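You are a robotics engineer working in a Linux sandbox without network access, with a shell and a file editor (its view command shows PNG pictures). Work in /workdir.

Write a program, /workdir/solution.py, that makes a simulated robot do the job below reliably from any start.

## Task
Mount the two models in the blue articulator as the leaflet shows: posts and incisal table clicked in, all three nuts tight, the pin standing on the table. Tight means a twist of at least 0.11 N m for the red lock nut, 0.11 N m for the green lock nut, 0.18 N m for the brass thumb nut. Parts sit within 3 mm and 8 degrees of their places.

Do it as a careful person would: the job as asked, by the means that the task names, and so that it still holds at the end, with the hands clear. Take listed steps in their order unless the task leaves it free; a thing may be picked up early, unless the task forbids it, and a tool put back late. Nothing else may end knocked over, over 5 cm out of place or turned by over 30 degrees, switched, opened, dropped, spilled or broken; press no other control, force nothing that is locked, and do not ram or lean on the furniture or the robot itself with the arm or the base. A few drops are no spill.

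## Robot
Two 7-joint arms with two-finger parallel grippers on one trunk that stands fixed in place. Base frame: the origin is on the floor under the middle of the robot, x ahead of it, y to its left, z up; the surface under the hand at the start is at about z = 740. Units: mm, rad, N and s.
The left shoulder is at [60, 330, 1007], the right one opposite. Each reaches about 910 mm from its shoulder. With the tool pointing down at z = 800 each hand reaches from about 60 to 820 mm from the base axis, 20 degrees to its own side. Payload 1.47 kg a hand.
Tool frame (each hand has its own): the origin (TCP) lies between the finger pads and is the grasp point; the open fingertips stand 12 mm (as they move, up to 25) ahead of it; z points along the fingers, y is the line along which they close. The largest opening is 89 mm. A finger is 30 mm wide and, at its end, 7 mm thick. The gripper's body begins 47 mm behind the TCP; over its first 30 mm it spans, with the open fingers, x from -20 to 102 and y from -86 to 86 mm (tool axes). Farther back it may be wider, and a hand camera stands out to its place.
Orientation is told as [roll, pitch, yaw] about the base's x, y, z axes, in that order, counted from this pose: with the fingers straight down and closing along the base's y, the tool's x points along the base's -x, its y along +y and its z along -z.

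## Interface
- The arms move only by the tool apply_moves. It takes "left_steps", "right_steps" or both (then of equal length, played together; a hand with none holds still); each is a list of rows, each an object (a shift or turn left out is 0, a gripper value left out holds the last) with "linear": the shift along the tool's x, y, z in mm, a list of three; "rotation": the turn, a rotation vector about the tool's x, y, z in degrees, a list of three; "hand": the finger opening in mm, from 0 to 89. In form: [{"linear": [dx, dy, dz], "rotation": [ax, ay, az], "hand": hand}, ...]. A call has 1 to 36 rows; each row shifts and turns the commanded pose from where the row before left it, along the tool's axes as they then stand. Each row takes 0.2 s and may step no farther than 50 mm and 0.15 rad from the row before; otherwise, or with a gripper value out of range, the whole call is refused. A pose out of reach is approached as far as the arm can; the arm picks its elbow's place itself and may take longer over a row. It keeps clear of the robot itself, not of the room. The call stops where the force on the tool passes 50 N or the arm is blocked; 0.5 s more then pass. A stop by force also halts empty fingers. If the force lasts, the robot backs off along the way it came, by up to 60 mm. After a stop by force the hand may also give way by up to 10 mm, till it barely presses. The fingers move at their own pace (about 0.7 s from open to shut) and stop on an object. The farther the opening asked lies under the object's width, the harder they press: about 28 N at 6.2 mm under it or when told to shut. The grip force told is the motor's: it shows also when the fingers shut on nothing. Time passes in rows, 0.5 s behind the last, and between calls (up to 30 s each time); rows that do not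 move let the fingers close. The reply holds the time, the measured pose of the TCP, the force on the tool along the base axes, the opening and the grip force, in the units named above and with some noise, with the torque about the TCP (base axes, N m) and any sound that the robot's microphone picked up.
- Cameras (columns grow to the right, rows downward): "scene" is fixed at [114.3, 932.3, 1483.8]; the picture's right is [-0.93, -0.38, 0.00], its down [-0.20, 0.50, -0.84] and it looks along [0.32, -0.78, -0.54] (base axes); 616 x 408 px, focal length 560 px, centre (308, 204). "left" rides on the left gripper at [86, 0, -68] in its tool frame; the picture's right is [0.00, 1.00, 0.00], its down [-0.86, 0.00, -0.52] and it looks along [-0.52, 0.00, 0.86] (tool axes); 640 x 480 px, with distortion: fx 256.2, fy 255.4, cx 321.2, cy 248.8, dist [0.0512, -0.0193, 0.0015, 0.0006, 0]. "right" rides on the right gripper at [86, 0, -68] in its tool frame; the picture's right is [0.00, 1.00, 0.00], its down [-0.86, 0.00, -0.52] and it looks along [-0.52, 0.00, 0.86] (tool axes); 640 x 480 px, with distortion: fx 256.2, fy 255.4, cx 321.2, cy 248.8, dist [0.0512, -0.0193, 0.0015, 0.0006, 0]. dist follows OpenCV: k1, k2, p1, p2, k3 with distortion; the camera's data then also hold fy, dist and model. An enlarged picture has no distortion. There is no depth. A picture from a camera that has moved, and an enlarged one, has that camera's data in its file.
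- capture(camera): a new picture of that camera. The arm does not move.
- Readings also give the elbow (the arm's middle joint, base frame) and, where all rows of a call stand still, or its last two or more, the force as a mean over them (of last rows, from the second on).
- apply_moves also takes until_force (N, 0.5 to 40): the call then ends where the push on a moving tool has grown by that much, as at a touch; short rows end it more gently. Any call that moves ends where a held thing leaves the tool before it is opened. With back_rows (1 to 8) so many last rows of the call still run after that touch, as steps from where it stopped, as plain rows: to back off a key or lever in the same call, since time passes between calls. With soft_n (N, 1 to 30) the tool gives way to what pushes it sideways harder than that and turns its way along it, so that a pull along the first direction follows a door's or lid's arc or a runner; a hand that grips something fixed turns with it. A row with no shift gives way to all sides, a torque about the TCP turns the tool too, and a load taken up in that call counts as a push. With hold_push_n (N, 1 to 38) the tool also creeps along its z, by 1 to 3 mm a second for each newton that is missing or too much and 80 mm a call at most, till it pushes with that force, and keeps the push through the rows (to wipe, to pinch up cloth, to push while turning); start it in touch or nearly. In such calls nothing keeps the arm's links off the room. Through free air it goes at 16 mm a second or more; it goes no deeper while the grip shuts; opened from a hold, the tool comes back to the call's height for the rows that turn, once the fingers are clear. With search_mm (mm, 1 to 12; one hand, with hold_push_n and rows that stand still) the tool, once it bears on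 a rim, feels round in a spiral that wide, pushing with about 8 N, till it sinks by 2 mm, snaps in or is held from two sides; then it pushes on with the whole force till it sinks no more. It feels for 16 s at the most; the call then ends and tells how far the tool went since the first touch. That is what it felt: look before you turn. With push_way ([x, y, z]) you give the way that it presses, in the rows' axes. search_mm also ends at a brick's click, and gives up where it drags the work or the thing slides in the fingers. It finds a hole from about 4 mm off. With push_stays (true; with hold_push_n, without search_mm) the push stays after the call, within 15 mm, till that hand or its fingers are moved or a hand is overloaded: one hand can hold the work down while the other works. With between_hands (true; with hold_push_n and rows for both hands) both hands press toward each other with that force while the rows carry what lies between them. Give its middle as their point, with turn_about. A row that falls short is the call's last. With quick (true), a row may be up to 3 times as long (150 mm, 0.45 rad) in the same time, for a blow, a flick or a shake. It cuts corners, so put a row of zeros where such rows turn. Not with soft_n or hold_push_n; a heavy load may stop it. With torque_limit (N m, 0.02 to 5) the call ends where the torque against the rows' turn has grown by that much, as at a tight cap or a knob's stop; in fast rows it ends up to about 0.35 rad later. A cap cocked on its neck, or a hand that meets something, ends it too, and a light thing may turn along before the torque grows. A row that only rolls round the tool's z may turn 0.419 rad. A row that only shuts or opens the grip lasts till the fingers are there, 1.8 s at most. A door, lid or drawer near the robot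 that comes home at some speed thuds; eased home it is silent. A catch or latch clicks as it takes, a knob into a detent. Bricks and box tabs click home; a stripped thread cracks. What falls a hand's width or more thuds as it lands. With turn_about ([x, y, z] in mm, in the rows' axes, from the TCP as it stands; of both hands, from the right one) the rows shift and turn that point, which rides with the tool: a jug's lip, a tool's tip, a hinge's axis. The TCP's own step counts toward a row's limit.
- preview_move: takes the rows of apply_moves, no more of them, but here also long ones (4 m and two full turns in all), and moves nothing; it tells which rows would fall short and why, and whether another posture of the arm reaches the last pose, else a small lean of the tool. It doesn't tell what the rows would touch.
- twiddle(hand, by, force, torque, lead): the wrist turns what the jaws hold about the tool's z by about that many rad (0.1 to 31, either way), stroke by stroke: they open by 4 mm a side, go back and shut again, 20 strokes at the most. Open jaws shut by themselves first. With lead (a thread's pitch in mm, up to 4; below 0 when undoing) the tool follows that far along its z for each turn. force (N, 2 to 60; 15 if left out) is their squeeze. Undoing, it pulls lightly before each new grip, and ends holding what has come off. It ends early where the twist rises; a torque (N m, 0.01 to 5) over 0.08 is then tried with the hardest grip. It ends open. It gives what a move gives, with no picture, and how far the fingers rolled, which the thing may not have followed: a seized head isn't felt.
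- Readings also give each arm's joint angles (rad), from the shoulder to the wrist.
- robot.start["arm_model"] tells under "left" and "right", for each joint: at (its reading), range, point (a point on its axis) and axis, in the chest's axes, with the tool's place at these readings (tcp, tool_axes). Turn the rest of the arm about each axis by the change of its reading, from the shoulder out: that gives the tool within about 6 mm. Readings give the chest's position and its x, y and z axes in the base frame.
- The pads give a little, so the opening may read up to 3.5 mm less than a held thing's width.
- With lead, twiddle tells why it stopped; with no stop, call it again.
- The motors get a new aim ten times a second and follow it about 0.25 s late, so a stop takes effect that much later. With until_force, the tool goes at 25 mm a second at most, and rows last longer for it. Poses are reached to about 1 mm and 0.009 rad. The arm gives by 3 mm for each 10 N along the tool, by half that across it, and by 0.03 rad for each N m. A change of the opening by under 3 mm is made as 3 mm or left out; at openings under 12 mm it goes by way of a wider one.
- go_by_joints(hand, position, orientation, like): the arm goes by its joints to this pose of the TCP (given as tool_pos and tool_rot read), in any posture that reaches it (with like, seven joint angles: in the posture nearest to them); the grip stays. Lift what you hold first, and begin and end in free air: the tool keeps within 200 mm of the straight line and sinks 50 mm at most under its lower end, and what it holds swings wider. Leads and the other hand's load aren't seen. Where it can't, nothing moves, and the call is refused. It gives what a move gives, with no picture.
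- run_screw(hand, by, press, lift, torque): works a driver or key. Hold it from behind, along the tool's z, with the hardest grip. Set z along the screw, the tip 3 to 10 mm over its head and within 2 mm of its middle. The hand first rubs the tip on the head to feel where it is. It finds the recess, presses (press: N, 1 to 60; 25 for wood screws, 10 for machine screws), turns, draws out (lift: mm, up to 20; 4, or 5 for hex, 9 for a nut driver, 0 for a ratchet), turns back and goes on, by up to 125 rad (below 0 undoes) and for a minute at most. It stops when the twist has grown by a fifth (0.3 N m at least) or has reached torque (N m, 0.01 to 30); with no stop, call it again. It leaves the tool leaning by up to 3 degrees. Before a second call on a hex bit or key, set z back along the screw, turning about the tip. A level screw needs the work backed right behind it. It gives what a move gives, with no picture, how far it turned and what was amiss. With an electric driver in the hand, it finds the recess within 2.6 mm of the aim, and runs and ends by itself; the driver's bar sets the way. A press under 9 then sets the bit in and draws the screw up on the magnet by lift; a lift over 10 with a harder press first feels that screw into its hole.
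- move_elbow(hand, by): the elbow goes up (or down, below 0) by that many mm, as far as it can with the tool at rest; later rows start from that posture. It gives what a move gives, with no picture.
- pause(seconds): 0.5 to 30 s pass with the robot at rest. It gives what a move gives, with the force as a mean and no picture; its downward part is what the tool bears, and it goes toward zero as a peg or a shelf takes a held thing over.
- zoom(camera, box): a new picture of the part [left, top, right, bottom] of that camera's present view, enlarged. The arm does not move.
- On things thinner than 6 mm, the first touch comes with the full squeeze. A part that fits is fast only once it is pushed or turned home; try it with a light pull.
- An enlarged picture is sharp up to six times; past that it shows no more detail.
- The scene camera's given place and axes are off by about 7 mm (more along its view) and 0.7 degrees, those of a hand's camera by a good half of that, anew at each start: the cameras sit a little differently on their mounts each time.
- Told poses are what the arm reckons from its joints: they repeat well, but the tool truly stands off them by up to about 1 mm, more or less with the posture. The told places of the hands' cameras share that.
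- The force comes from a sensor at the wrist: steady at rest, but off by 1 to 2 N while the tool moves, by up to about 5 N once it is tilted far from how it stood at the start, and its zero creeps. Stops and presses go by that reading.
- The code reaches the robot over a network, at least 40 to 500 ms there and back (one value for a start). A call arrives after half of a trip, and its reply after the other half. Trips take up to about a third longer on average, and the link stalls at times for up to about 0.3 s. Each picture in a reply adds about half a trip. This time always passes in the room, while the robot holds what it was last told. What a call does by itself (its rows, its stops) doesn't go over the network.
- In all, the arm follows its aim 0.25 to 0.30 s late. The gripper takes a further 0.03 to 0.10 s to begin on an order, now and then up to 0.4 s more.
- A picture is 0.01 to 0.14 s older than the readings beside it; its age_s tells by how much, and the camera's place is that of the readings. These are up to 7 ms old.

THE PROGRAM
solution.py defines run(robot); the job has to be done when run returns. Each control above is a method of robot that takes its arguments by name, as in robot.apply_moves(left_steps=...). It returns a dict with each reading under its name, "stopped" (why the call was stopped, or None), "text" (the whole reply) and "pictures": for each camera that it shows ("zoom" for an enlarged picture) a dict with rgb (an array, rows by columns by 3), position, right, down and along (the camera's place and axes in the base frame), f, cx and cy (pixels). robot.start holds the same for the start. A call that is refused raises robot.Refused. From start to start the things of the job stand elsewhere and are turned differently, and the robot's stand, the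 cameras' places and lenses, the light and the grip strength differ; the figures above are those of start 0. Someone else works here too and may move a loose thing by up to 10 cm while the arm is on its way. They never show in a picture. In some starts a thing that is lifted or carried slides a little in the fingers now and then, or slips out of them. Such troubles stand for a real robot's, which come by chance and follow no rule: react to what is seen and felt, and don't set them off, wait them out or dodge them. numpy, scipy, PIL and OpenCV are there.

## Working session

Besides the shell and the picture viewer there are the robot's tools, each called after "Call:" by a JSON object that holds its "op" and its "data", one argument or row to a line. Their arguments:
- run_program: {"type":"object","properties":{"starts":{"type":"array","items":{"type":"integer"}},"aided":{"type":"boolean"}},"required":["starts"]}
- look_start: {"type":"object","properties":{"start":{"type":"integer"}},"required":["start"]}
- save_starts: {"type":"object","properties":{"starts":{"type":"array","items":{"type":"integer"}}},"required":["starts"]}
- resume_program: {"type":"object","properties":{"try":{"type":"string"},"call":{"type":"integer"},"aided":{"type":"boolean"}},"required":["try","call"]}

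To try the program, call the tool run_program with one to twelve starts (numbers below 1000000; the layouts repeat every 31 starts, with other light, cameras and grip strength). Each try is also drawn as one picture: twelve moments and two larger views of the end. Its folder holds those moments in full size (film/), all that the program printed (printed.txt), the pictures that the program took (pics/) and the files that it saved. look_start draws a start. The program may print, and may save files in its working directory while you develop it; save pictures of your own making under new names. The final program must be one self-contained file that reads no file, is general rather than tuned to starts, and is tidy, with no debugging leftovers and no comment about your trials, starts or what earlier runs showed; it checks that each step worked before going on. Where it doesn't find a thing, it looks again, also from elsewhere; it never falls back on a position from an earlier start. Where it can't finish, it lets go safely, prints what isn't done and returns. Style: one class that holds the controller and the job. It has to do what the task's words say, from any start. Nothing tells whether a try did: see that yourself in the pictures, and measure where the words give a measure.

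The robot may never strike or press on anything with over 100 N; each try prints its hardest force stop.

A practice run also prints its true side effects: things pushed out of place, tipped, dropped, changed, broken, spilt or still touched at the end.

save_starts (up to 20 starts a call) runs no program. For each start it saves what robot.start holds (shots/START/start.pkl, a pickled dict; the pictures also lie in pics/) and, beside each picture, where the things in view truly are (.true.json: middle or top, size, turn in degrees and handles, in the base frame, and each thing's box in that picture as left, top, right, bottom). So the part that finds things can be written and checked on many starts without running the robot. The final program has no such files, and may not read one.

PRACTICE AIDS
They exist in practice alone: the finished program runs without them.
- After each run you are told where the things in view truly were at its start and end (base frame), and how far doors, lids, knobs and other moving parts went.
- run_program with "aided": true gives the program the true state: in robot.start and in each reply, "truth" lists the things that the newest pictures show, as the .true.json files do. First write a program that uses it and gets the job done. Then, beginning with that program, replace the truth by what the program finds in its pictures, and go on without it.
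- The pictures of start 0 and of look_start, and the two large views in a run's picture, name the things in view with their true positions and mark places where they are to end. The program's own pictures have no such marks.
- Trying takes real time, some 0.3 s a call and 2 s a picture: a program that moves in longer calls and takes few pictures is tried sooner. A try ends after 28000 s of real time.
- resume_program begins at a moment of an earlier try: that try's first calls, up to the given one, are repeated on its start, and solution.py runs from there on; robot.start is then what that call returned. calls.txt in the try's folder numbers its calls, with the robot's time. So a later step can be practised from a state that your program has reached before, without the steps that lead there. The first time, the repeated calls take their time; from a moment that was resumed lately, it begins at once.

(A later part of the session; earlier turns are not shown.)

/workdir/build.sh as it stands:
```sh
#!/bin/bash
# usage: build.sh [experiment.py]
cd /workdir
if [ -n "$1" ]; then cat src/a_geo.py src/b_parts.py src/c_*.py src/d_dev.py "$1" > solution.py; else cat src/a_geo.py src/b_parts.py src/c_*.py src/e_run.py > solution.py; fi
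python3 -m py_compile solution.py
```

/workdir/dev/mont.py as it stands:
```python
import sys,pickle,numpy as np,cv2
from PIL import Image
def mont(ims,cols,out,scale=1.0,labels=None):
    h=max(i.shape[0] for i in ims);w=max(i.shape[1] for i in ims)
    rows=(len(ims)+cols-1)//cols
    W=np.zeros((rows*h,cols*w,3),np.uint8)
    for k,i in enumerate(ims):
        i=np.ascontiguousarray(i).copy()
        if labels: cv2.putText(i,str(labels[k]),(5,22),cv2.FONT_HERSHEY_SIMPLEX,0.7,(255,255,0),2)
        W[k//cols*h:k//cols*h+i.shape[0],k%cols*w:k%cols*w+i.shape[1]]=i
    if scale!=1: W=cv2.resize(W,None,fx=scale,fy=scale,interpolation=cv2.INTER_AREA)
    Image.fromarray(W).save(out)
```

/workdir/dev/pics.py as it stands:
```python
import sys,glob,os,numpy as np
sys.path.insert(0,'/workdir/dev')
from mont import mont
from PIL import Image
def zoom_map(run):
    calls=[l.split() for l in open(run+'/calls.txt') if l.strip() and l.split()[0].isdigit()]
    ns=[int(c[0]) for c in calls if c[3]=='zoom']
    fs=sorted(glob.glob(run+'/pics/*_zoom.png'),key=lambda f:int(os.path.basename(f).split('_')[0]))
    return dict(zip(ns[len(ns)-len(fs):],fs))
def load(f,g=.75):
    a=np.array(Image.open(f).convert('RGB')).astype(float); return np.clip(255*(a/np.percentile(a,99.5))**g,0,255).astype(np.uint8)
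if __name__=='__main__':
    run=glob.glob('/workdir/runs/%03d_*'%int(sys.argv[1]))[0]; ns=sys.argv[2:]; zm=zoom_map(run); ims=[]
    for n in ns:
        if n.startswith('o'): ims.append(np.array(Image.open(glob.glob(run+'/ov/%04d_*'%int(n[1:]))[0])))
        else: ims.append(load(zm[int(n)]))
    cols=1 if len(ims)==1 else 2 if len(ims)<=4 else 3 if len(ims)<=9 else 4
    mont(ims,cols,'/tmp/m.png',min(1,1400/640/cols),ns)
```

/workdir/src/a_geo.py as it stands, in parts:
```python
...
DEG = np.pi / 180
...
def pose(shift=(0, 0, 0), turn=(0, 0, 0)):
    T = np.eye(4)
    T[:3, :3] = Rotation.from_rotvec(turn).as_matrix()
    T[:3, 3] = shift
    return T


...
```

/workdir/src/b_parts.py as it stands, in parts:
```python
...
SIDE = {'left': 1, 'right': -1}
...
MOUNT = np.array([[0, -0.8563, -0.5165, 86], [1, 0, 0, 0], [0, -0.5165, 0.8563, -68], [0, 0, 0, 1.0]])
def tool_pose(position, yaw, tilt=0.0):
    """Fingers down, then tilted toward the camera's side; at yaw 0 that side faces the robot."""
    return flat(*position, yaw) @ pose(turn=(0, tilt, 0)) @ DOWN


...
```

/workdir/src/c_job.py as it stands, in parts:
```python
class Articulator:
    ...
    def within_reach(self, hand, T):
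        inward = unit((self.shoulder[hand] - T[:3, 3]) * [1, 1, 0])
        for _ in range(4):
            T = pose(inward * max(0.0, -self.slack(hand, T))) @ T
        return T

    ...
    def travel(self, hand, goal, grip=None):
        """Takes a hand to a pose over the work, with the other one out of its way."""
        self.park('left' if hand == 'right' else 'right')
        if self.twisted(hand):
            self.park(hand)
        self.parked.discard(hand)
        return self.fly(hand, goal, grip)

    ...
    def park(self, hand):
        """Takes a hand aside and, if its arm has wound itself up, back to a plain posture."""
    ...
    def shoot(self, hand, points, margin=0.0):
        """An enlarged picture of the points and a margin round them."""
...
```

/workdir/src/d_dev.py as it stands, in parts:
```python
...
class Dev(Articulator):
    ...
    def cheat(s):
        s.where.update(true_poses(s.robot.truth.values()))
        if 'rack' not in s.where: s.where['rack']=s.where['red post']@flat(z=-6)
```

```bash
cd /workdir; cut -c1-300 runs/018_start0/printed.txt | sed -n '9,34p'
```

```text
   #350 t=970.9  until_force=5 [563.1, -56.3, 860.0] F [0.4, 0.2, 0.8] M [0.02, 0.11, 0.02] w 27.3 | stopped in row 13 (right hand): TOUCH; 
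touch [-0.08 -0.29  6.3 ] rpy[ 0.1 -0.   0.1] [0.4 0.2 0.8]
   #351 t=973.7  hold_push_n=3 push_way=[0.005, 0.005, 1.0] soft_n=1 [563.2, -56.2, 860.0] F [0.3, 0.2, 3.0] M [0.01, 0.1, 0.02] w 27.3 | 
pushed [-0.06 -0.43  6.3 ] rpy[ 0.1 -0.   0.1] [0.3 0.2 3. ]
   #352 t=1041.0 twiddle hand=right by=31 force=15 torque=0.08 lead=1 [563.2, -57.4, 858.1] F [0.3, 0.2, 0.4] M [-0.03, 0.1, 0.02] w 41.2 | fingers rolled: 20.944 / strokes: 7
[('articulat', [556.0, -57.0, 750.0], -83.0), ('white mou', [563.0, -57.0, 824.0], 92.0), ('brass thu', [563.0, -57.0, 835.0], 9.0)] 7.479297026852952
   #354 t=1102.0 twiddle hand=right by=31 force=15 torque=0.08 lead=1 [562.7, -56.7, 857.9] F [0.6, 0.2, 0.1] M [-0.03, 0.13, 0.01] w 41.5 | fingers rolled: 15.708 / strokes: 6
[('articulat', [556.0, -57.0, 750.0], -83.0), ('white mou', [563.0, -57.0, 824.0], 92.0), ('brass thu', [563.0, -57.0, 832.0], -167.0)] 7.4513117654471115
   #356 t=1124.7 twiddle hand=right by=31 force=15 torque=0.08 lead=1 [562.8, -56.6, 857.6] F [0.5, 0.2, 0.4] M [-0.03, 0.12, 0.02] w 41.2 | fingers rolled: 1.082 / strokes: 3 / stopped: the twist at the wrist rose to the torque asked for
[('articulat', [556.0, -57.0, 750.0], -83.0), ('white mou', [563.0, -57.0, 824.0], 93.0), ('brass thu', [563.0, -57.0, 832.0], 112.0)] 263.2329254208683
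   #358 t=1126.3 pause seconds=0.5 [562.8, -56.6, 857.6] F [0.4, 0.2, 0.4] M [-0.02, 0.11, 0.02] w 41.2 | 
== SAVE run down: call 358 t=1126.3
   #359 t=1128.1  [562.7, -56.6, 857.8] F [0.2, 0.2, 0.4] M [-0.02, 0.08, 0.03] w 41.2 | 
   #360 t=1129.7  [562.8, -56.6, 857.8] F [0.3, 0.4, 0.3] M [-0.04, 0.08, 0.03] w 27.6 | 
   #361 t=1132.1  hold_push_n=8 soft_n=2 [563.0, -56.4, 857.7] F [-0.3, -0.4, 8.2] M [-0.01, 0.09, 0.02] w 27.6 | 
   #362 t=1133.5  hold_push_n=8 torque_limit=0.27 [562.8, -56.2, 857.7] F [0.6, 0.4, 0.9] M [0.01, 0.12, 0.01] w 27.9 | stopped in row 3 (right hand): the torque grew by the amount asked; the commanded pose is now the measured one
[('articulat', [556.0, -57.0, 750.0], -83.0), ('white mou', [563.0, -56.0, 824.0], 92.0), ('brass thu', [563.0, -56.0, 832.0], 110.0)]
   #364 t=1135.5  [562.8, -56.2, 857.7] F [0.2, 0.0, 0.4] M [0.01, 0.08, 0.02] w 40.0 | 
   #365 t=1137.3  [562.6, -55.8, 858.1] F [0.4, 0.1, 0.4] M [-0.01, 0.11, 0.04] w 40.0 | 
   #366 t=1139.1  [562.7, -56.0, 858.1] F [0.7, -0.1, 0.5] M [0.02, 0.12, 0.03] w 27.9 | 
   #367 t=1141.5  hold_push_n=8 soft_n=2 [563.1, -55.8, 858.1] F [-1.0, -1.2, 7.7] M [0.0, 0.2, 0.05] w 27.9 | 
   #368 t=1145.1  hold_push_n=8 torque_limit=0.27 [562.9, -55.7, 856.6] F [0.5, 0.3, 1.1] M [-0.01, 0.1, 0.02] w 27.3 | stopped in row 11 (right hand): the torque grew by the amount asked; the commanded pose is now the measured one
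[('articulat', [556.0, -57.0, 750.0], -83.0), ('white mou', [563.0, -56.0, 824.0], 91.0), ('brass thu', [563.0, -56.0, 832.0], 110.0)]
   #370 t=1147.1  [562.9, -55.7, 856.6] F [0.2, 0.2, 0.4] M [-0.01, 0.07, 0.02] w 40.3 | 
   #371 t=1149.3  [562.8, -55.9, 906.7] F [0.2, 0.0, 0.5] M [0.01, 0.09, 0.02] w 60.5 | 
  #372 measure frame 0.61 [562.81 -56.96 739.72] rpy[ -0.2  -0.  -83.8] d=[ 0.4 -0.2 -0.3] (0.4s)
```

View /workdir/runs/018_start0/film.png

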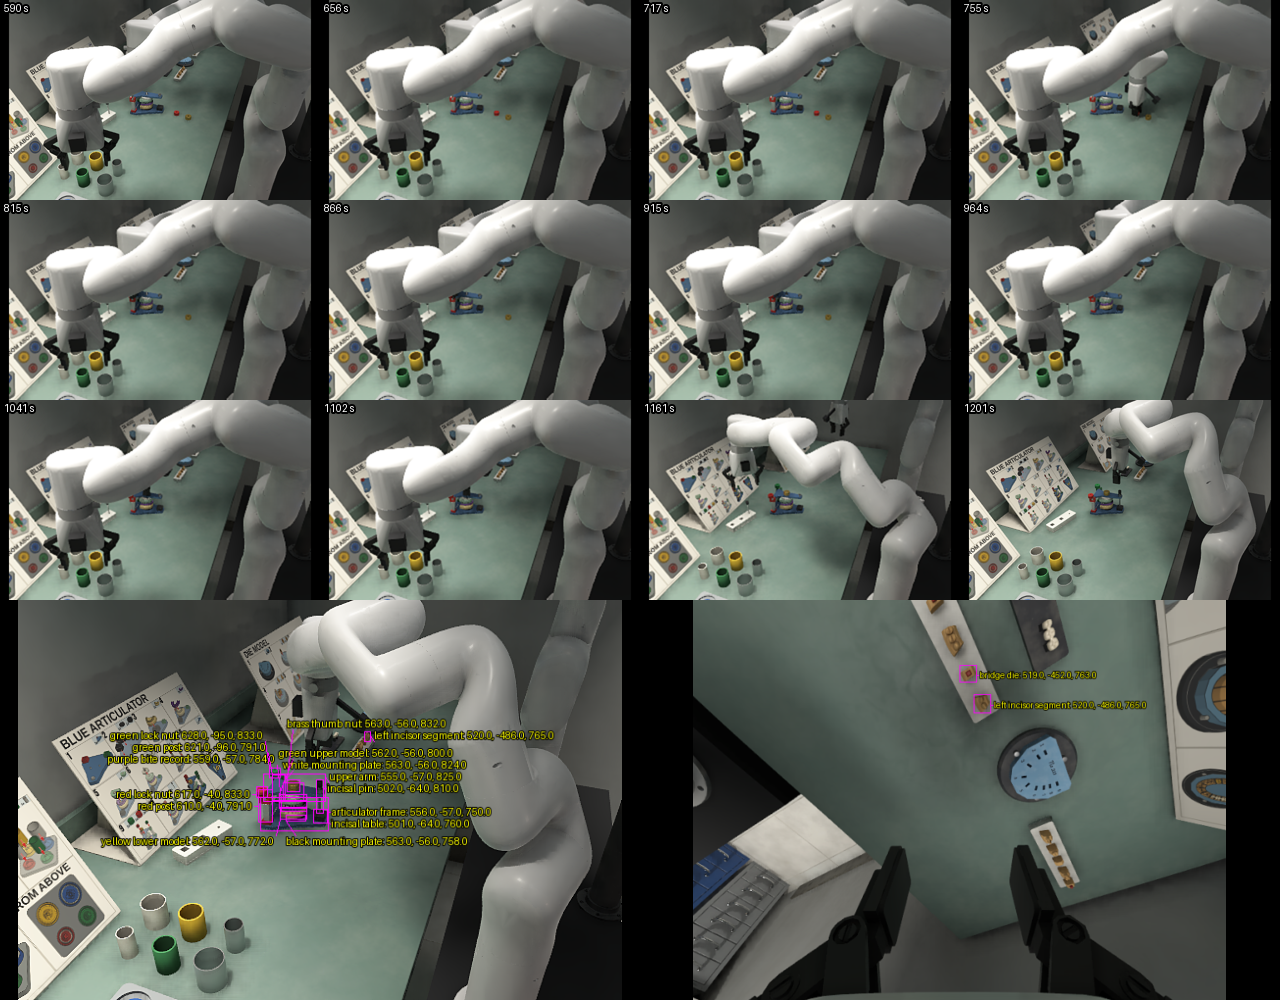

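```bash
cd /workdir
python3 dev/pics.py 18 o396 o397 o373 o386
```

```text
(no output)
```

View /tmp/m.png

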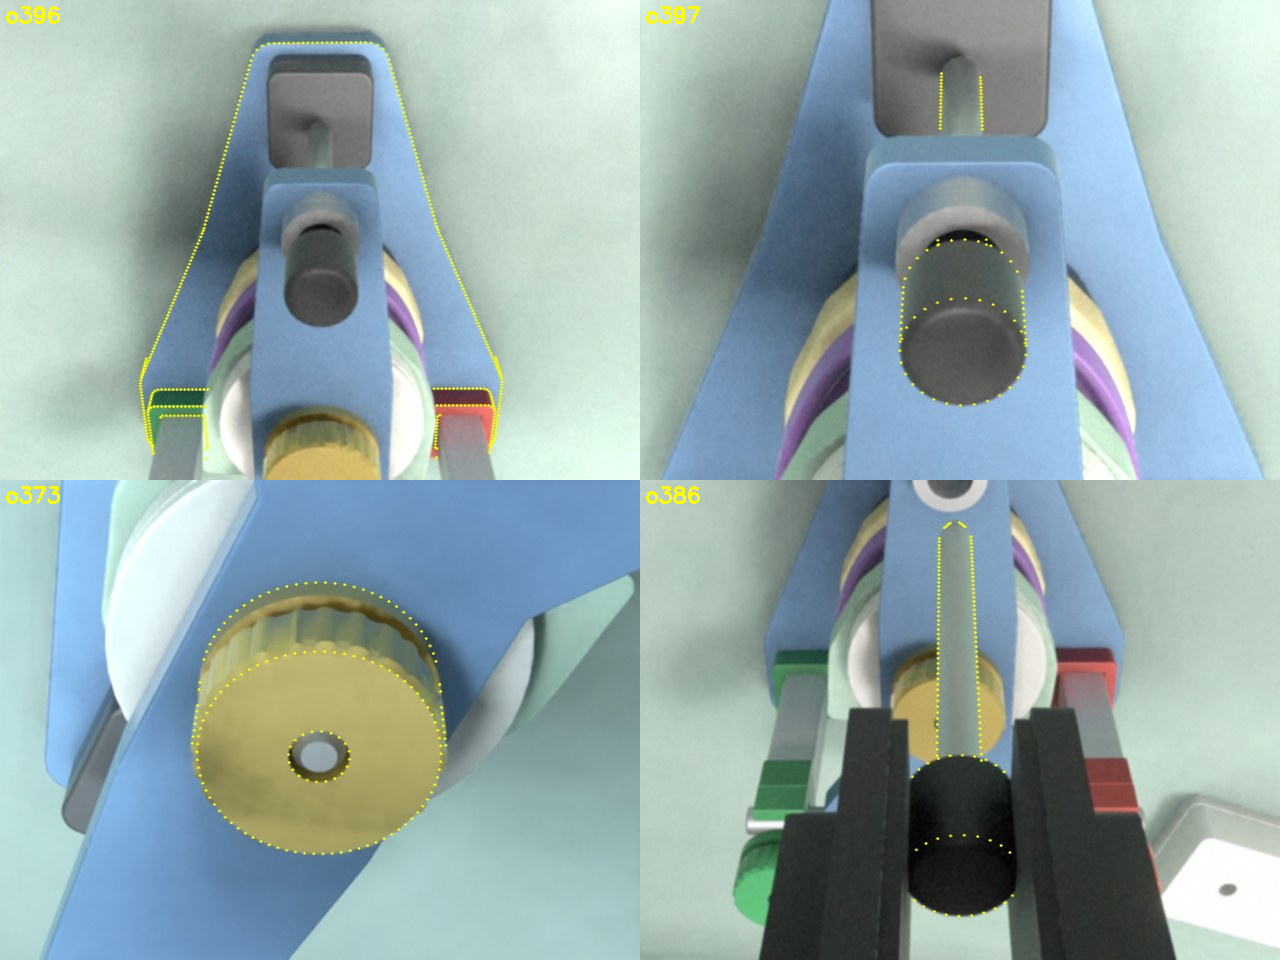

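```bash
cd /workdir; cat > dev/e7.py <<'EOF'
def run(robot):
    s=Dev(robot); s.cheat()
    for h in SIDE: s.park(h)
    for h,y in (('left',140),('right',-290)):
        for x,yaw,tilt,z in ((330,25,-5,1090),(630,180,27,1120)):
            T=tool_pose((0,0,0),SIDE[h]*yaw*DEG,tilt*DEG); T=s.within_reach(h,pose(np.array((x,y,z))-(T@MOUNT)[:3,3])@T)
            ok=s.travel(h,T,89)
            s.shoot(h,np.array([[x,y,740.]]),900)
            if not ok: print('not reached',h,x)
EOF
./build.sh dev/e7.py
```

```text
(no output)
```

Call:
{"op": "run_program", "data": {
  "starts": [0,1,2,3,4,5,6,7,8,9,10,11],
  "aided": true
}}

```text
start 0: the program ran to its end; ended at 35 s after 13 calls; force stops 0; side effects: none; picture: runs/019_start0/film.png
truly, at the start (base frame, mm): articulator frame middle [556.0, -57.0, 750.0], turned -84.0 degrees; incisal pin middle [695.0, 70.0, 789.0], turned -105.0 degrees; black mounting plate middle [565.0, 76.0, 746.0], turned -110.0 degrees; white mounting plate middle [596.0, 182.0, 755.0], turned -55.0 degrees; yellow lower model middle [397.0, 199.0, 752.0], turned 79.0 degrees; purple bite record middle [401.0, -307.0, 744.0], turned 52.0 degrees; green upper model middle [722.0, -86.0, 754.0], turned -23.0 degrees; upper arm middle [618.0, -245.0, 748.0], turned 172.0 degrees; red post middle [710.0, 115.0, 793.0], turned -105.0 degrees; red lock nut middle [421.0, -68.0, 747.0], turned 64.0 degrees; green post middle [723.0, 165.0, 793.0], turned -105.0 degrees; green lock nut middle [467.0, 70.0, 747.0], turned 162.0 degrees; incisal table middle [506.0, -157.0, 747.0], turned -2.0 degrees; brass thumb nut middle [361.0, -57.0, 747.0], turned 157.0 degrees; small steel ring middle [499.0, 345.0, 767.0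], turned -90.0 degrees; premolar die middle [519.0, -384.0, 763.0], turned -90.0 degrees
truly, at the end (base frame, mm): articulator frame middle [556.0, -57.0, 750.0], turned -84.0 degrees; incisal pin middle [695.0, 70.0, 789.0], turned -105.0 degrees; black mounting plate middle [565.0, 76.0, 746.0], turned -110.0 degrees; white mounting plate middle [596.0, 182.0, 755.0], turned -55.0 degrees; yellow lower model middle [397.0, 199.0, 752.0], turned 79.0 degrees; purple bite record middle [401.0, -307.0, 744.0], turned 52.0 degrees; green upper model middle [722.0, -86.0, 754.0], turned -23.0 degrees; upper arm middle [618.0, -245.0, 748.0], turned 172.0 degrees; red post middle [710.0, 115.0, 793.0], turned -105.0 degrees; red lock nut middle [421.0, -68.0, 747.0], turned 64.0 degrees; green post middle [723.0, 165.0, 793.0], turned -105.0 degrees; green lock nut middle [467.0, 70.0, 747.0], turned 162.0 degrees; incisal table middle [506.0, -157.0, 747.0], turned -2.0 degrees; brass thumb nut middle [361.0, -57.0, 747.0], turned 157.0 degrees; large steel ring middle [499.0, 425.0, 767.0], turned -90.0 degrees; ring carrier middle [549.0, 560.0, 747.0], turned -90.0 degrees

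start 1: the program ran to its end; ended at 36 s after 12 calls; force stops 0; side effects: none; picture: runs/019_start1/film.png
truly, at the start (base frame, mm): articulator frame middle [698.0, -184.0, 750.0], turned -94.0 degrees; incisal pin middle [809.0, 18.0, 789.0], turned -62.0 degrees; black mounting plate middle [509.0, -201.0, 746.0], turned 110.0 degrees; white mounting plate middle [594.0, -74.0, 755.0], turned 8.0 degrees; yellow lower model middle [473.0, 47.0, 752.0], turned -131.0 degrees; purple bite record middle [656.0, -465.0, 744.0], turned 171.0 degrees; green upper model middle [668.0, 62.0, 754.0], turned 28.0 degrees; upper arm middle [754.0, -354.0, 748.0], turned -91.0 degrees; red post middle [789.0, 60.0, 793.0], turned -62.0 degrees; red lock nut middle [595.0, -294.0, 747.0], turned 19.0 degrees; green post middle [765.0, 106.0, 793.0], turned -62.0 degrees; green lock nut middle [489.0, -350.0, 747.0], turned 19.0 degrees; incisal table middle [521.0, -479.0, 747.0], turned -144.0 degrees; brass thumb nut middle [488.0, -127.0, 747.0], turned -92.0 degrees; premolar die middle [619.0, -534.0, 763.0], turned -90.0 degrees; three-tooth segment middle [620.0, -568.0, 765.0], turned -90.0 degrees
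truly, at the end (base frame, mm): articulator frame middle [698.0, -184.0, 750.0], turned -94.0 degrees; incisal pin middle [809.0, 18.0, 789.0], turned -62.0 degrees; black mounting plate middle [509.0, -201.0, 746.0], turned 110.0 degrees; white mounting plate middle [594.0, -74.0, 755.0], turned 8.0 degrees; yellow lower model middle [473.0, 47.0, 752.0], turned -131.0 degrees; purple bite record middle [656.0, -465.0, 744.0], turned 171.0 degrees; green upper model middle [668.0, 62.0, 754.0], turned 28.0 degrees; upper arm middle [754.0, -354.0, 748.0], turned -91.0 degrees; red post middle [789.0, 60.0, 793.0], turned -62.0 degrees; red lock nut middle [595.0, -294.0, 747.0], turned 19.0 degrees; green post middle [765.0, 106.0, 793.0], turned -62.0 degrees; green lock nut middle [489.0, -350.0, 747.0], turned 19.0 degrees; incisal table middle [521.0, -479.0, 747.0], turned -144.0 degrees; brass thumb nut middle [488.0, -127.0, 747.0], turned -92.0 degrees; blue sprue base middle [599.0, 545.0, 751.0], turned -90.0 degrees; ring carrier middle [649.0, 410.0, 747.0], turned -90.0 degrees

start 2: the program ran to its end; ended at 32 s after 12 calls; force stops 0; side effects: none; picture: runs/019_start2/film.png
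truly, at the start (base frame, mm): articulator frame middle [666.0, 51.0, 750.0], turned -92.0 degrees; incisal pin middle [774.0, 187.0, 789.0], turned -62.0 degrees; black mounting plate middle [479.0, 59.0, 746.0], turned -13.0 degrees; white mounting plate middle [607.0, 155.0, 755.0], turned 88.0 degrees; yellow lower model middle [552.0, 254.0, 752.0], turned -61.0 degrees; purple bite record middle [418.0, -98.0, 744.0], turned -87.0 degrees; green upper model middle [805.0, -41.0, 754.0], turned -56.0 degrees; upper arm middle [720.0, -205.0, 748.0], turned 91.0 degrees; red post middle [755.0, 229.0, 793.0], turned -62.0 degrees; red lock nut middle [550.0, 83.0, 747.0], turned 86.0 degrees; green post middle [731.0, 276.0, 793.0], turned -62.0 degrees; green lock nut middle [832.0, -172.0, 747.0], turned 140.0 degrees; incisal table middle [558.0, -124.0, 747.0], turned -20.0 degrees; brass thumb nut middle [657.0, -97.0, 747.0], turned 117.0 degrees; premolar die middle [619.0, -334.0, 763.0], turned -90.0 degrees; three-tooth segment middle [620.0, -368.0, 765.0], turned -90.0 degrees
truly, at the end (base frame, mm): articulator frame middle [666.0, 51.0, 750.0], turned -92.0 degrees; incisal pin middle [774.0, 187.0, 789.0], turned -62.0 degrees; black mounting plate middle [479.0, 59.0, 746.0], turned -13.0 degrees; white mounting plate middle [607.0, 155.0, 755.0], turned 88.0 degrees; yellow lower model middle [552.0, 254.0, 752.0], turned -61.0 degrees; purple bite record middle [418.0, -98.0, 744.0], turned -87.0 degrees; green upper model middle [805.0, -41.0, 754.0], turned -56.0 degrees; upper arm middle [720.0, -205.0, 748.0], turned 91.0 degrees; red post middle [755.0, 229.0, 793.0], turned -62.0 degrees; red lock nut middle [550.0, 83.0, 747.0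], turned 86.0 degrees; green post middle [731.0, 276.0, 793.0], turned -62.0 degrees; green lock nut middle [832.0, -172.0, 747.0], turned 140.0 degrees; incisal table middle [558.0, -124.0, 747.0], turned -20.0 degrees; brass thumb nut middle [657.0, -97.0, 747.0], turned 117.0 degrees; premolar die middle [619.0, -334.0, 763.0], turned -90.0 degrees; large steel ring middle [599.0, 475.0, 767.0], turned -90.0 degrees

start 3: the program ran to its end; ended at 40 s after 14 calls; force stops 0; side effects: none; picture: runs/019_start3/film.png
truly, at the start (base frame, mm): articulator frame middle [716.0, -276.0, 750.0], turned -91.0 degrees; incisal pin middle [750.0, -85.0, 789.0], turned -87.0 degrees; black mounting plate middle [407.0, -75.0, 746.0], turned -46.0 degrees; white mounting plate middle [627.0, 122.0, 755.0], turned 72.0 degrees; yellow lower model middle [636.0, 29.0, 752.0], turned -94.0 degrees; purple bite record middle [494.0, -80.0, 744.0], turned -86.0 degrees; green upper model middle [606.0, -113.0, 754.0], turned -100.0 degrees; upper arm middle [775.0, -438.0, 748.0], turned -135.0 degrees; red post middle [750.0, -39.0, 793.0], turned -87.0 degrees; red lock nut middle [457.0, -278.0, 747.0], turned 30.0 degrees; green post middle [747.0, 13.0, 793.0], turned -87.0 degrees; green lock nut middle [536.0, -310.0, 747.0], turned 133.0 degrees; incisal table middle [437.0, -345.0, 747.0], turned -41.0 degrees; brass thumb nut middle [602.0, -221.0, 747.0], turned 154.0 degrees; premolar die middle [619.0, -534.0, 763.0], turned -90.0 degrees; three-tooth segment middle [620.0, -568.0, 765.0], turned -90.0 degrees
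truly, at the end (base frame, mm): articulator frame middle [716.0, -276.0, 750.0], turned -91.0 degrees; incisal pin middle [750.0, -85.0, 789.0], turned -87.0 degrees; black mounting plate middle [407.0, -75.0, 746.0], turned -46.0 degrees; white mounting plate middle [627.0, 122.0, 755.0], turned 72.0 degrees; yellow lower model middle [636.0, 29.0, 752.0], turned -94.0 degrees; purple bite record middle [494.0, -80.0, 744.0], turned -86.0 degrees; green upper model middle [606.0, -113.0, 754.0], turned -100.0 degrees; upper arm middle [775.0, -438.0, 748.0], turned -135.0 degrees; red post middle [750.0, -39.0, 793.0], turned -87.0 degrees; red lock nut middle [457.0, -278.0, 747.0], turned 30.0 degrees; green post middle [747.0, 13.0, 793.0], turned -87.0 degrees; green lock nut middle [536.0, -310.0, 747.0], turned 133.0 degrees; incisal table middle [437.0, -345.0, 747.0], turned -41.0 degrees; brass thumb nut middle [602.0, -221.0, 747.0], turned 154.0 degrees; blue sprue base middle [599.0, 545.0, 751.0], turned -90.0 degrees; ring carrier middle [649.0, 410.0, 747.0], turned -90.0 degrees

start 4: the program ran to its end; ended at 35 s after 13 calls; force stops 0; side effects: none; picture: runs/019_start4/film.png
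truly, at the start (base frame, mm): articulator frame middle [628.0, 8.0, 750.0], turned -89.0 degrees; incisal pin middle [700.0, 112.0, 789.0], turned -99.0 degrees; black mounting plate middle [468.0, 134.0, 746.0], turned 41.0 degrees; white mounting plate middle [708.0, 308.0, 755.0], turned 21.0 degrees; yellow lower model middle [571.0, 268.0, 752.0], turned -111.0 degrees; purple bite record middle [410.0, -134.0, 744.0], turned -14.0 degrees; green upper model middle [500.0, 36.0, 754.0], turned -76.0 degrees; upper arm middle [701.0, -231.0, 748.0], turned -99.0 degrees; red post middle [710.0, 157.0, 793.0], turned -99.0 degrees; red lock nut middle [777.0, 62.0, 747.0], turned 82.0 degrees; green post middle [718.0, 208.0, 793.0], turned -99.0 degrees; green lock nut middle [512.0, -264.0, 747.0], turned 67.0 degrees; incisal table middle [548.0, 134.0, 747.0], turned 152.0 degrees; brass thumb nut middle [742.0, -68.0, 747.0], turned 20.0 degrees; small steel ring middle [549.0, 395.0, 767.0], turned -90.0 degrees; yellow silicone ring middle [634.0, 395.0, 767.0], turned -90.0 degrees
truly, at the end (base frame, mm): articulator frame middle [628.0, 8.0, 750.0], turned -89.0 degrees; incisal pin middle [700.0, 112.0, 789.0], turned -99.0 degrees; black mounting plate middle [468.0, 134.0, 746.0], turned 41.0 degrees; white mounting plate middle [708.0, 308.0, 755.0], turned 21.0 degrees; yellow lower model middle [571.0, 268.0, 752.0], turned -111.0 degrees; purple bite record middle [410.0, -134.0, 744.0], turned -14.0 degrees; green upper model middle [500.0, 36.0, 754.0], turned -76.0 degrees; upper arm middle [701.0, -231.0, 748.0], turned -99.0 degrees; red post middle [710.0, 157.0, 793.0], turned -99.0 degrees; red lock nut middle [777.0, 62.0,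 747.0], turned 82.0 degrees; green post middle [718.0, 208.0, 793.0], turned -99.0 degrees; green lock nut middle [512.0, -264.0, 747.0], turned 67.0 degrees; incisal table middle [548.0, 134.0, 747.0], turned 152.0 degrees; brass thumb nut middle [742.0, -68.0, 747.0], turned 20.0 degrees; large steel ring middle [549.0, 475.0, 767.0], turned -90.0 degrees; premolar die middle [569.0, -334.0, 763.0], turned -90.0 degrees

start 5: the program ran to its end; ended at 38 s after 13 calls; force stops 0; side effects: none; picture: runs/019_start5/film.png
truly, at the start (base frame, mm): articulator frame middle [563.0, -93.0, 750.0], turned -92.0 degrees; incisal pin middle [706.0, -36.0, 789.0], turned -86.0 degrees; black mounting plate middle [393.0, -90.0, 746.0], turned -176.0 degrees; white mounting plate middle [560.0, 167.0, 755.0], turned -149.0 degrees; yellow lower model middle [350.0, 44.0, 752.0], turned -104.0 degrees; purple bite record middle [472.0, -258.0, 744.0], turned -96.0 degrees; green upper model middle [499.0, 74.0, 754.0], turned -83.0 degrees; upper arm middle [668.0, -333.0, 748.0], turned -17.0 degrees; red post middle [706.0, 11.0, 793.0], turned -86.0 degrees; red lock nut middle [447.0, -177.0, 747.0], turned -3.0 degrees; green post middle [703.0, 63.0, 793.0], turned -86.0 degrees; green lock nut middle [573.0, 46.0, 747.0], turned -115.0 degrees; incisal table middle [632.0, -202.0, 747.0], turned 165.0 degrees; brass thumb nut middle [355.0, -205.0, 747.0], turned -67.0 degrees; small steel ring middle [499.0, 245.0, 767.0], turned -90.0 degrees; leaflet middle [868.0, -208.0, 873.0], turned -89.0 degrees
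truly, at the end (base frame, mm): articulator frame middle [563.0, -93.0, 750.0], turned -92.0 degrees; incisal pin middle [706.0, -36.0, 789.0], turned -86.0 degrees; black mounting plate middle [393.0, -90.0, 746.0], turned -176.0 degrees; white mounting plate middle [560.0, 167.0, 755.0], turned -149.0 degrees; yellow lower model middle [350.0, 44.0, 752.0], turned -104.0 degrees; purple bite record middle [472.0, -258.0, 744.0], turned -96.0 degrees; green upper model middle [499.0, 74.0, 754.0], turned -83.0 degrees; upper arm middle [668.0, -333.0, 748.0], turned -17.0 degrees; red post middle [706.0, 11.0, 793.0], turned -86.0 degrees; red lock nut middle [447.0, -177.0, 747.0], turned -3.0 degrees; green post middle [703.0, 63.0, 793.0], turned -86.0 degrees; green lock nut middle [573.0, 46.0, 747.0], turned -115.0 degrees; incisal table middle [632.0, -202.0, 747.0], turned 165.0 degrees; brass thumb nut middle [355.0, -205.0, 747.0], turned -67.0 degrees; blue sprue base middle [499.0, 595.0, 751.0], turned -90.0 degrees; ring carrier middle [549.0, 460.0, 747.0], turned -90.0 degrees

start 6: the program ran to its end; ended at 38 s after 13 calls; force stops 0; side effects: none; picture: runs/019_start6/film.png
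truly, at the start (base frame, mm): articulator frame middle [567.0, -115.0, 750.0], turned -99.0 degrees; incisal pin middle [689.0, 14.0, 789.0], turned -90.0 degrees; black mounting plate middle [574.0, -237.0, 746.0], turned 179.0 degrees; white mounting plate middle [758.0, 101.0, 755.0], turned 108.0 degrees; yellow lower model middle [428.0, 9.0, 752.0], turned -62.0 degrees; purple bite record middle [700.0, -242.0, 744.0], turned -111.0 degrees; green upper model middle [598.0, 44.0, 754.0], turned 176.0 degrees; upper arm middle [688.0, -364.0, 748.0], turned -176.0 degrees; red post middle [692.0, 60.0, 793.0], turned -90.0 degrees; red lock nut middle [361.0, -156.0, 747.0], turned -110.0 degrees; green post middle [692.0, 112.0, 793.0], turned -90.0 degrees; green lock nut middle [466.0, -317.0, 747.0], turned 141.0 degrees; incisal table middle [685.0, -115.0, 747.0], turned -58.0 degrees; brass thumb nut middle [578.0, 144.0, 747.0], turned -41.0 degrees; small steel ring middle [499.0, 245.0, 767.0], turned -90.0 degrees; premolar die middle [519.0, -484.0, 763.0], turned -90.0 degrees
truly, at the end (base frame, mm): articulator frame middle [567.0, -115.0, 750.0], turned -99.0 degrees; incisal pin middle [689.0, 14.0, 789.0], turned -90.0 degrees; black mounting plate middle [574.0, -237.0, 746.0], turned 179.0 degrees; white mounting plate middle [758.0, 101.0, 755.0], turned 108.0 degrees; yellow lower model middle [428.0, 9.0, 752.0], turned -62.0 degrees; purple bite record middle [700.0, -242.0, 744.0], turned -111.0 degrees; green upper model middle [598.0, 44.0, 754.0], turned 176.0 degrees; upper arm middle [688.0, -364.0, 748.0], turned -176.0 degrees; red post middle [692.0, 60.0, 793.0], turned -90.0 degrees; red lock nut middle [361.0,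 -156.0, 747.0], turned -110.0 degrees; green post middle [692.0, 112.0, 793.0], turned -90.0 degrees; green lock nut middle [466.0, -317.0, 747.0], turned 141.0 degrees; incisal table middle [685.0, -115.0, 747.0], turned -58.0 degrees; brass thumb nut middle [578.0, 144.0, 747.0], turned -41.0 degrees; blue sprue base middle [499.0, 595.0, 751.0], turned -90.0 degrees; ring carrier middle [549.0, 460.0, 747.0], turned -90.0 degrees

start 7: the program ran to its end; ended at 32 s after 11 calls; force stops 0; side effects: none; picture: runs/019_start7/film.png
truly, at the start (base frame, mm): articulator frame middle [601.0, -82.0, 750.0], turned -87.0 degrees; incisal pin middle [753.0, -6.0, 789.0], turned -94.0 degrees; black mounting plate middle [434.0, -90.0, 746.0], turned 143.0 degrees; white mounting plate middle [594.0, 196.0, 755.0], turned 0.0 degrees; yellow lower model middle [383.0, 113.0, 752.0], turned -110.0 degrees; purple bite record middle [394.0, -214.0, 744.0], turned -69.0 degrees; green upper model middle [608.0, 54.0, 754.0], turned 64.0 degrees; upper arm middle [740.0, -293.0, 748.0], turned -90.0 degrees; red post middle [759.0, 41.0, 793.0], turned -94.0 degrees; red lock nut middle [591.0, -182.0, 747.0], turned 39.0 degrees; green post middle [762.0, 93.0, 793.0], turned -94.0 degrees; green lock nut middle [631.0, -338.0, 747.0], turned 128.0 degrees; incisal table middle [536.0, -240.0, 747.0], turned 0.0 degrees; brass thumb nut middle [471.0, 59.0, 747.0], turned -78.0 degrees; small steel ring middle [549.0, 295.0, 767.0], turned -90.0 degrees; premolar die middle [569.0, -434.0, 763.0], turned -90.0 degrees
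truly, at the end (base frame, mm): articulator frame middle [601.0, -82.0, 750.0], turned -87.0 degrees; incisal pin middle [753.0, -6.0, 789.0], turned -94.0 degrees; black mounting plate middle [434.0, -90.0, 746.0], turned 143.0 degrees; white mounting plate middle [594.0, 196.0, 755.0], turned 0.0 degrees; yellow lower model middle [383.0, 113.0, 752.0], turned -110.0 degrees; purple bite record middle [394.0, -214.0, 744.0], turned -69.0 degrees; green upper model middle [608.0, 54.0, 754.0], turned 64.0 degrees; upper arm middle [740.0, -293.0, 748.0], turned -90.0 degrees; red post middle [759.0, 41.0, 793.0], turned -94.0 degrees; red lock nut middle [591.0, -182.0, 747.0], turned 39.0 degrees; green post middle [762.0, 93.0, 793.0], turned -94.0 degrees; green lock nut middle [631.0, -338.0, 747.0], turned 128.0 degrees; incisal table middle [536.0, -240.0, 747.0], turned 0.0 degrees; brass thumb nut middle [471.0, 59.0, 747.0], turned -78.0 degrees; ring carrier middle [599.0, 510.0, 747.0], turned -90.0 degrees; blue sprue base middle [549.0, 645.0, 751.0], turned -90.0 degrees

start 8: the program ran to its end; ended at 37 s after 11 calls; force stops 0; side effects: none; picture: runs/019_start8/film.png
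truly, at the start (base frame, mm): articulator frame middle [613.0, -139.0, 750.0], turned -85.0 degrees; incisal pin middle [717.0, -20.0, 789.0], turned -74.0 degrees; black mounting plate middle [461.0, -30.0, 746.0], turned 175.0 degrees; white mounting plate middle [697.0, 158.0, 755.0], turned -68.0 degrees; yellow lower model middle [408.0, 81.0, 752.0], turned -93.0 degrees; purple bite record middle [407.0, -230.0, 744.0], turned 72.0 degrees; green upper model middle [600.0, 30.0, 754.0], turned 102.0 degrees; upper arm middle [651.0, -390.0, 748.0], turned -91.0 degrees; red post middle [707.0, 26.0, 793.0], turned -74.0 degrees; red lock nut middle [476.0, -179.0, 747.0], turned -148.0 degrees; green post middle [693.0, 76.0, 793.0], turned -74.0 degrees; green lock nut middle [611.0, -250.0, 747.0], turned -73.0 degrees; incisal table middle [754.0, -401.0, 747.0], turned -158.0 degrees; brass thumb nut middle [752.0, -149.0, 747.0], turned 77.0 degrees; small steel ring middle [549.0, 245.0, 767.0], turned -90.0 degrees; premolar die middle [569.0, -484.0, 763.0], turned -90.0 degrees
truly, at the end (base frame, mm): articulator frame middle [613.0, -139.0, 750.0], turned -85.0 degrees; incisal pin middle [717.0, -20.0, 789.0], turned -74.0 degrees; black mounting plate middle [461.0, -30.0, 746.0], turned 175.0 degrees; white mounting plate middle [697.0, 158.0, 755.0], turned -68.0 degrees; yellow lower model middle [408.0, 81.0, 752.0], turned -93.0 degrees; purple bite record middle [407.0, -230.0, 744.0], turned 72.0 degrees; green upper model middle [600.0, 30.0, 754.0], turned 102.0 degrees; upper arm middle [651.0, -390.0, 748.0], turned -91.0 degrees; red post middle [707.0, 26.0, 793.0], turned -74.0 degrees; red lock nut middle [476.0, -179.0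, 747.0], turned -148.0 degrees; green post middle [693.0, 76.0, 793.0], turned -74.0 degrees; green lock nut middle [611.0, -250.0, 747.0], turned -73.0 degrees; incisal table middle [754.0, -401.0, 747.0], turned -158.0 degrees; brass thumb nut middle [752.0, -149.0, 747.0], turned 77.0 degrees; blue sprue base middle [549.0, 595.0, 751.0], turned -90.0 degrees; ring carrier middle [599.0, 460.0, 747.0], turned -90.0 degrees

start 9: the program ran to its end; ended at 35 s after 13 calls; force stops 0; side effects: none; picture: runs/019_start9/film.png
truly, at the start (base frame, mm): articulator frame middle [629.0, -24.0, 750.0], turned -98.0 degrees; incisal pin middle [758.0, 102.0, 789.0], turned -77.0 degrees; black mounting plate middle [625.0, 137.0, 746.0], turned 171.0 degrees; white mounting plate middle [630.0, 229.0, 755.0], turned -46.0 degrees; yellow lower model middle [451.0, 229.0, 752.0], turned -156.0 degrees; purple bite record middle [459.0, -169.0, 744.0], turned 45.0 degrees; green upper model middle [472.0, -27.0, 754.0], turned -41.0 degrees; upper arm middle [694.0, -207.0, 748.0], turned -138.0 degrees; red post middle [750.0, 148.0, 793.0], turned -77.0 degrees; red lock nut middle [430.0, 136.0, 747.0], turned 16.0 degrees; green post middle [738.0, 198.0, 793.0], turned -77.0 degrees; green lock nut middle [744.0, 11.0, 747.0], turned 71.0 degrees; incisal table middle [400.0, -277.0, 747.0], turned -152.0 degrees; brass thumb nut middle [349.0, -164.0, 747.0], turned -15.0 degrees; premolar die middle [569.0, -384.0, 763.0], turned -90.0 degrees; small steel ring middle [549.0, 345.0, 767.0], turned -90.0 degrees
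truly, at the end (base frame, mm): articulator frame middle [629.0, -24.0, 750.0], turned -98.0 degrees; incisal pin middle [758.0, 102.0, 789.0], turned -77.0 degrees; black mounting plate middle [625.0, 137.0, 746.0], turned 171.0 degrees; white mounting plate middle [630.0, 229.0, 755.0], turned -46.0 degrees; yellow lower model middle [451.0, 229.0, 752.0], turned -156.0 degrees; purple bite record middle [459.0, -169.0, 744.0], turned 45.0 degrees; green upper model middle [472.0, -27.0, 754.0], turned -41.0 degrees; upper arm middle [694.0, -207.0, 748.0], turned -138.0 degrees; red post middle [750.0, 148.0, 793.0], turned -77.0 degrees; red lock nut middle [430.0, 136.0, 747.0], turned 16.0 degrees; green post middle [738.0, 198.0, 793.0], turned -77.0 degrees; green lock nut middle [744.0, 11.0, 747.0], turned 71.0 degrees; incisal table middle [400.0, -277.0, 747.0], turned -152.0 degrees; brass thumb nut middle [349.0, -164.0, 747.0], turned -15.0 degrees; large steel ring middle [549.0, 425.0, 767.0], turned -90.0 degrees; premolar die middle [569.0, -384.0, 763.0], turned -90.0 degrees

start 10: the program ran to its end; ended at 38 s after 12 calls; force stops 0; side effects: none; picture: runs/019_start10/film.png
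truly, at the start (base frame, mm): articulator frame middle [609.0, -133.0, 750.0], turned -89.0 degrees; incisal pin middle [751.0, 124.0, 789.0], turned -65.0 degrees; black mounting plate middle [438.0, -183.0, 746.0], turned -34.0 degrees; white mounting plate middle [569.0, 206.0, 755.0], turned 58.0 degrees; yellow lower model middle [576.0, 86.0, 752.0], turned 159.0 degrees; purple bite record middle [400.0, -288.0, 744.0], turned -124.0 degrees; green upper model middle [482.0, -93.0, 754.0], turned -88.0 degrees; upper arm middle [623.0, -328.0, 748.0], turned -176.0 degrees; red post middle [734.0, 168.0, 793.0], turned -65.0 degrees; red lock nut middle [625.0, -31.0, 747.0], turned 78.0 degrees; green post middle [712.0, 215.0, 793.0], turned -65.0 degrees; green lock nut middle [753.0, -87.0, 747.0], turned -136.0 degrees; incisal table middle [751.0, -159.0, 747.0], turned 88.0 degrees; brass thumb nut middle [724.0, -346.0, 747.0], turned -8.0 degrees; small steel ring middle [549.0, 295.0, 767.0], turned -90.0 degrees; premolar die middle [569.0, -434.0, 763.0], turned -90.0 degrees
truly, at the end (base frame, mm): articulator frame middle [609.0, -133.0, 750.0], turned -89.0 degrees; incisal pin middle [751.0, 124.0, 789.0], turned -65.0 degrees; black mounting plate middle [438.0, -183.0, 746.0], turned -34.0 degrees; white mounting plate middle [569.0, 206.0, 755.0], turned 58.0 degrees; yellow lower model middle [576.0, 86.0, 752.0], turned 159.0 degrees; purple bite record middle [400.0, -288.0, 744.0], turned -124.0 degrees; green upper model middle [482.0, -93.0, 754.0], turned -88.0 degrees; upper arm middle [623.0, -328.0, 748.0], turned -176.0 degrees; red post middle [734.0, 168.0, 793.0], turned -65.0 degrees; red lock nut middle [625.0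, -31.0, 747.0], turned 78.0 degrees; green post middle [712.0, 215.0, 793.0], turned -65.0 degrees; green lock nut middle [753.0, -87.0, 747.0], turned -136.0 degrees; incisal table middle [751.0, -159.0, 747.0], turned 88.0 degrees; brass thumb nut middle [724.0, -346.0, 747.0], turned -8.0 degrees; ring carrier middle [599.0, 510.0, 747.0], turned -90.0 degrees; blue sprue base middle [549.0, 645.0, 751.0], turned -90.0 degrees

start 11: the program ran to its end; ended at 40 s after 13 calls; force stops 0; side effects: none; picture: runs/019_start11/film.png
truly, at the start (base frame, mm): articulator frame middle [559.0, -208.0, 750.0], turned -83.0 degrees; incisal pin middle [587.0, -53.0, 789.0], turned -112.0 degrees; black mounting plate middle [382.0, -264.0, 746.0], turned 126.0 degrees; white mounting plate middle [728.0, -223.0, 755.0], turned -173.0 degrees; yellow lower model middle [434.0, 101.0, 752.0], turned 57.0 degrees; purple bite record middle [410.0, -417.0, 744.0], turned 152.0 degrees; green upper model middle [430.0, -14.0, 754.0], turned -143.0 degrees; upper arm middle [626.0, -387.0, 748.0], turned 22.0 degrees; red post middle [606.0, -11.0, 793.0], turned -112.0 degrees; red lock nut middle [418.0, -176.0, 747.0], turned -111.0 degrees; green post middle [626.0, 38.0, 793.0], turned -112.0 degrees; green lock nut middle [430.0, -117.0, 747.0], turned 166.0 degrees; incisal table middle [503.0, -377.0, 747.0], turned -8.0 degrees; brass thumb nut middle [729.0, -60.0, 747.0], turned -98.0 degrees; small steel ring middle [499.0, 195.0, 767.0], turned -90.0 degrees; premolar die middle [519.0, -534.0, 763.0], turned -90.0 degrees
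truly, at the end (base frame, mm): articulator frame middle [559.0, -208.0, 750.0], turned -83.0 degrees; incisal pin middle [587.0, -53.0, 789.0], turned -112.0 degrees; black mounting plate middle [382.0, -264.0, 746.0], turned 126.0 degrees; white mounting plate middle [728.0, -223.0, 755.0], turned -173.0 degrees; yellow lower model middle [434.0, 101.0, 752.0], turned 57.0 degrees; purple bite record middle [410.0, -417.0, 744.0], turned 152.0 degrees; green upper model middle [430.0, -14.0, 754.0], turned -143.0 degrees; upper arm middle [626.0, -387.0, 748.0], turned 22.0 degrees; red post middle [606.0, -11.0, 793.0], turned -112.0 degrees; red lock nut middle [418.0, -176.0, 747.0], turned -111.0 degrees; green post middle [626.0, 38.0, 793.0], turned -112.0 degrees; green lock nut middle [430.0, -117.0, 747.0], turned 166.0 degrees; incisal table middle [503.0, -377.0, 747.0], turned -8.0 degrees; brass thumb nut middle [729.0, -60.0, 747.0], turned -98.0 degrees; green sprue base middle [589.0, 545.0, 751.0], turned -90.0 degrees; ring carrier middle [549.0, 410.0, 747.0], turned -90.0 degrees
```

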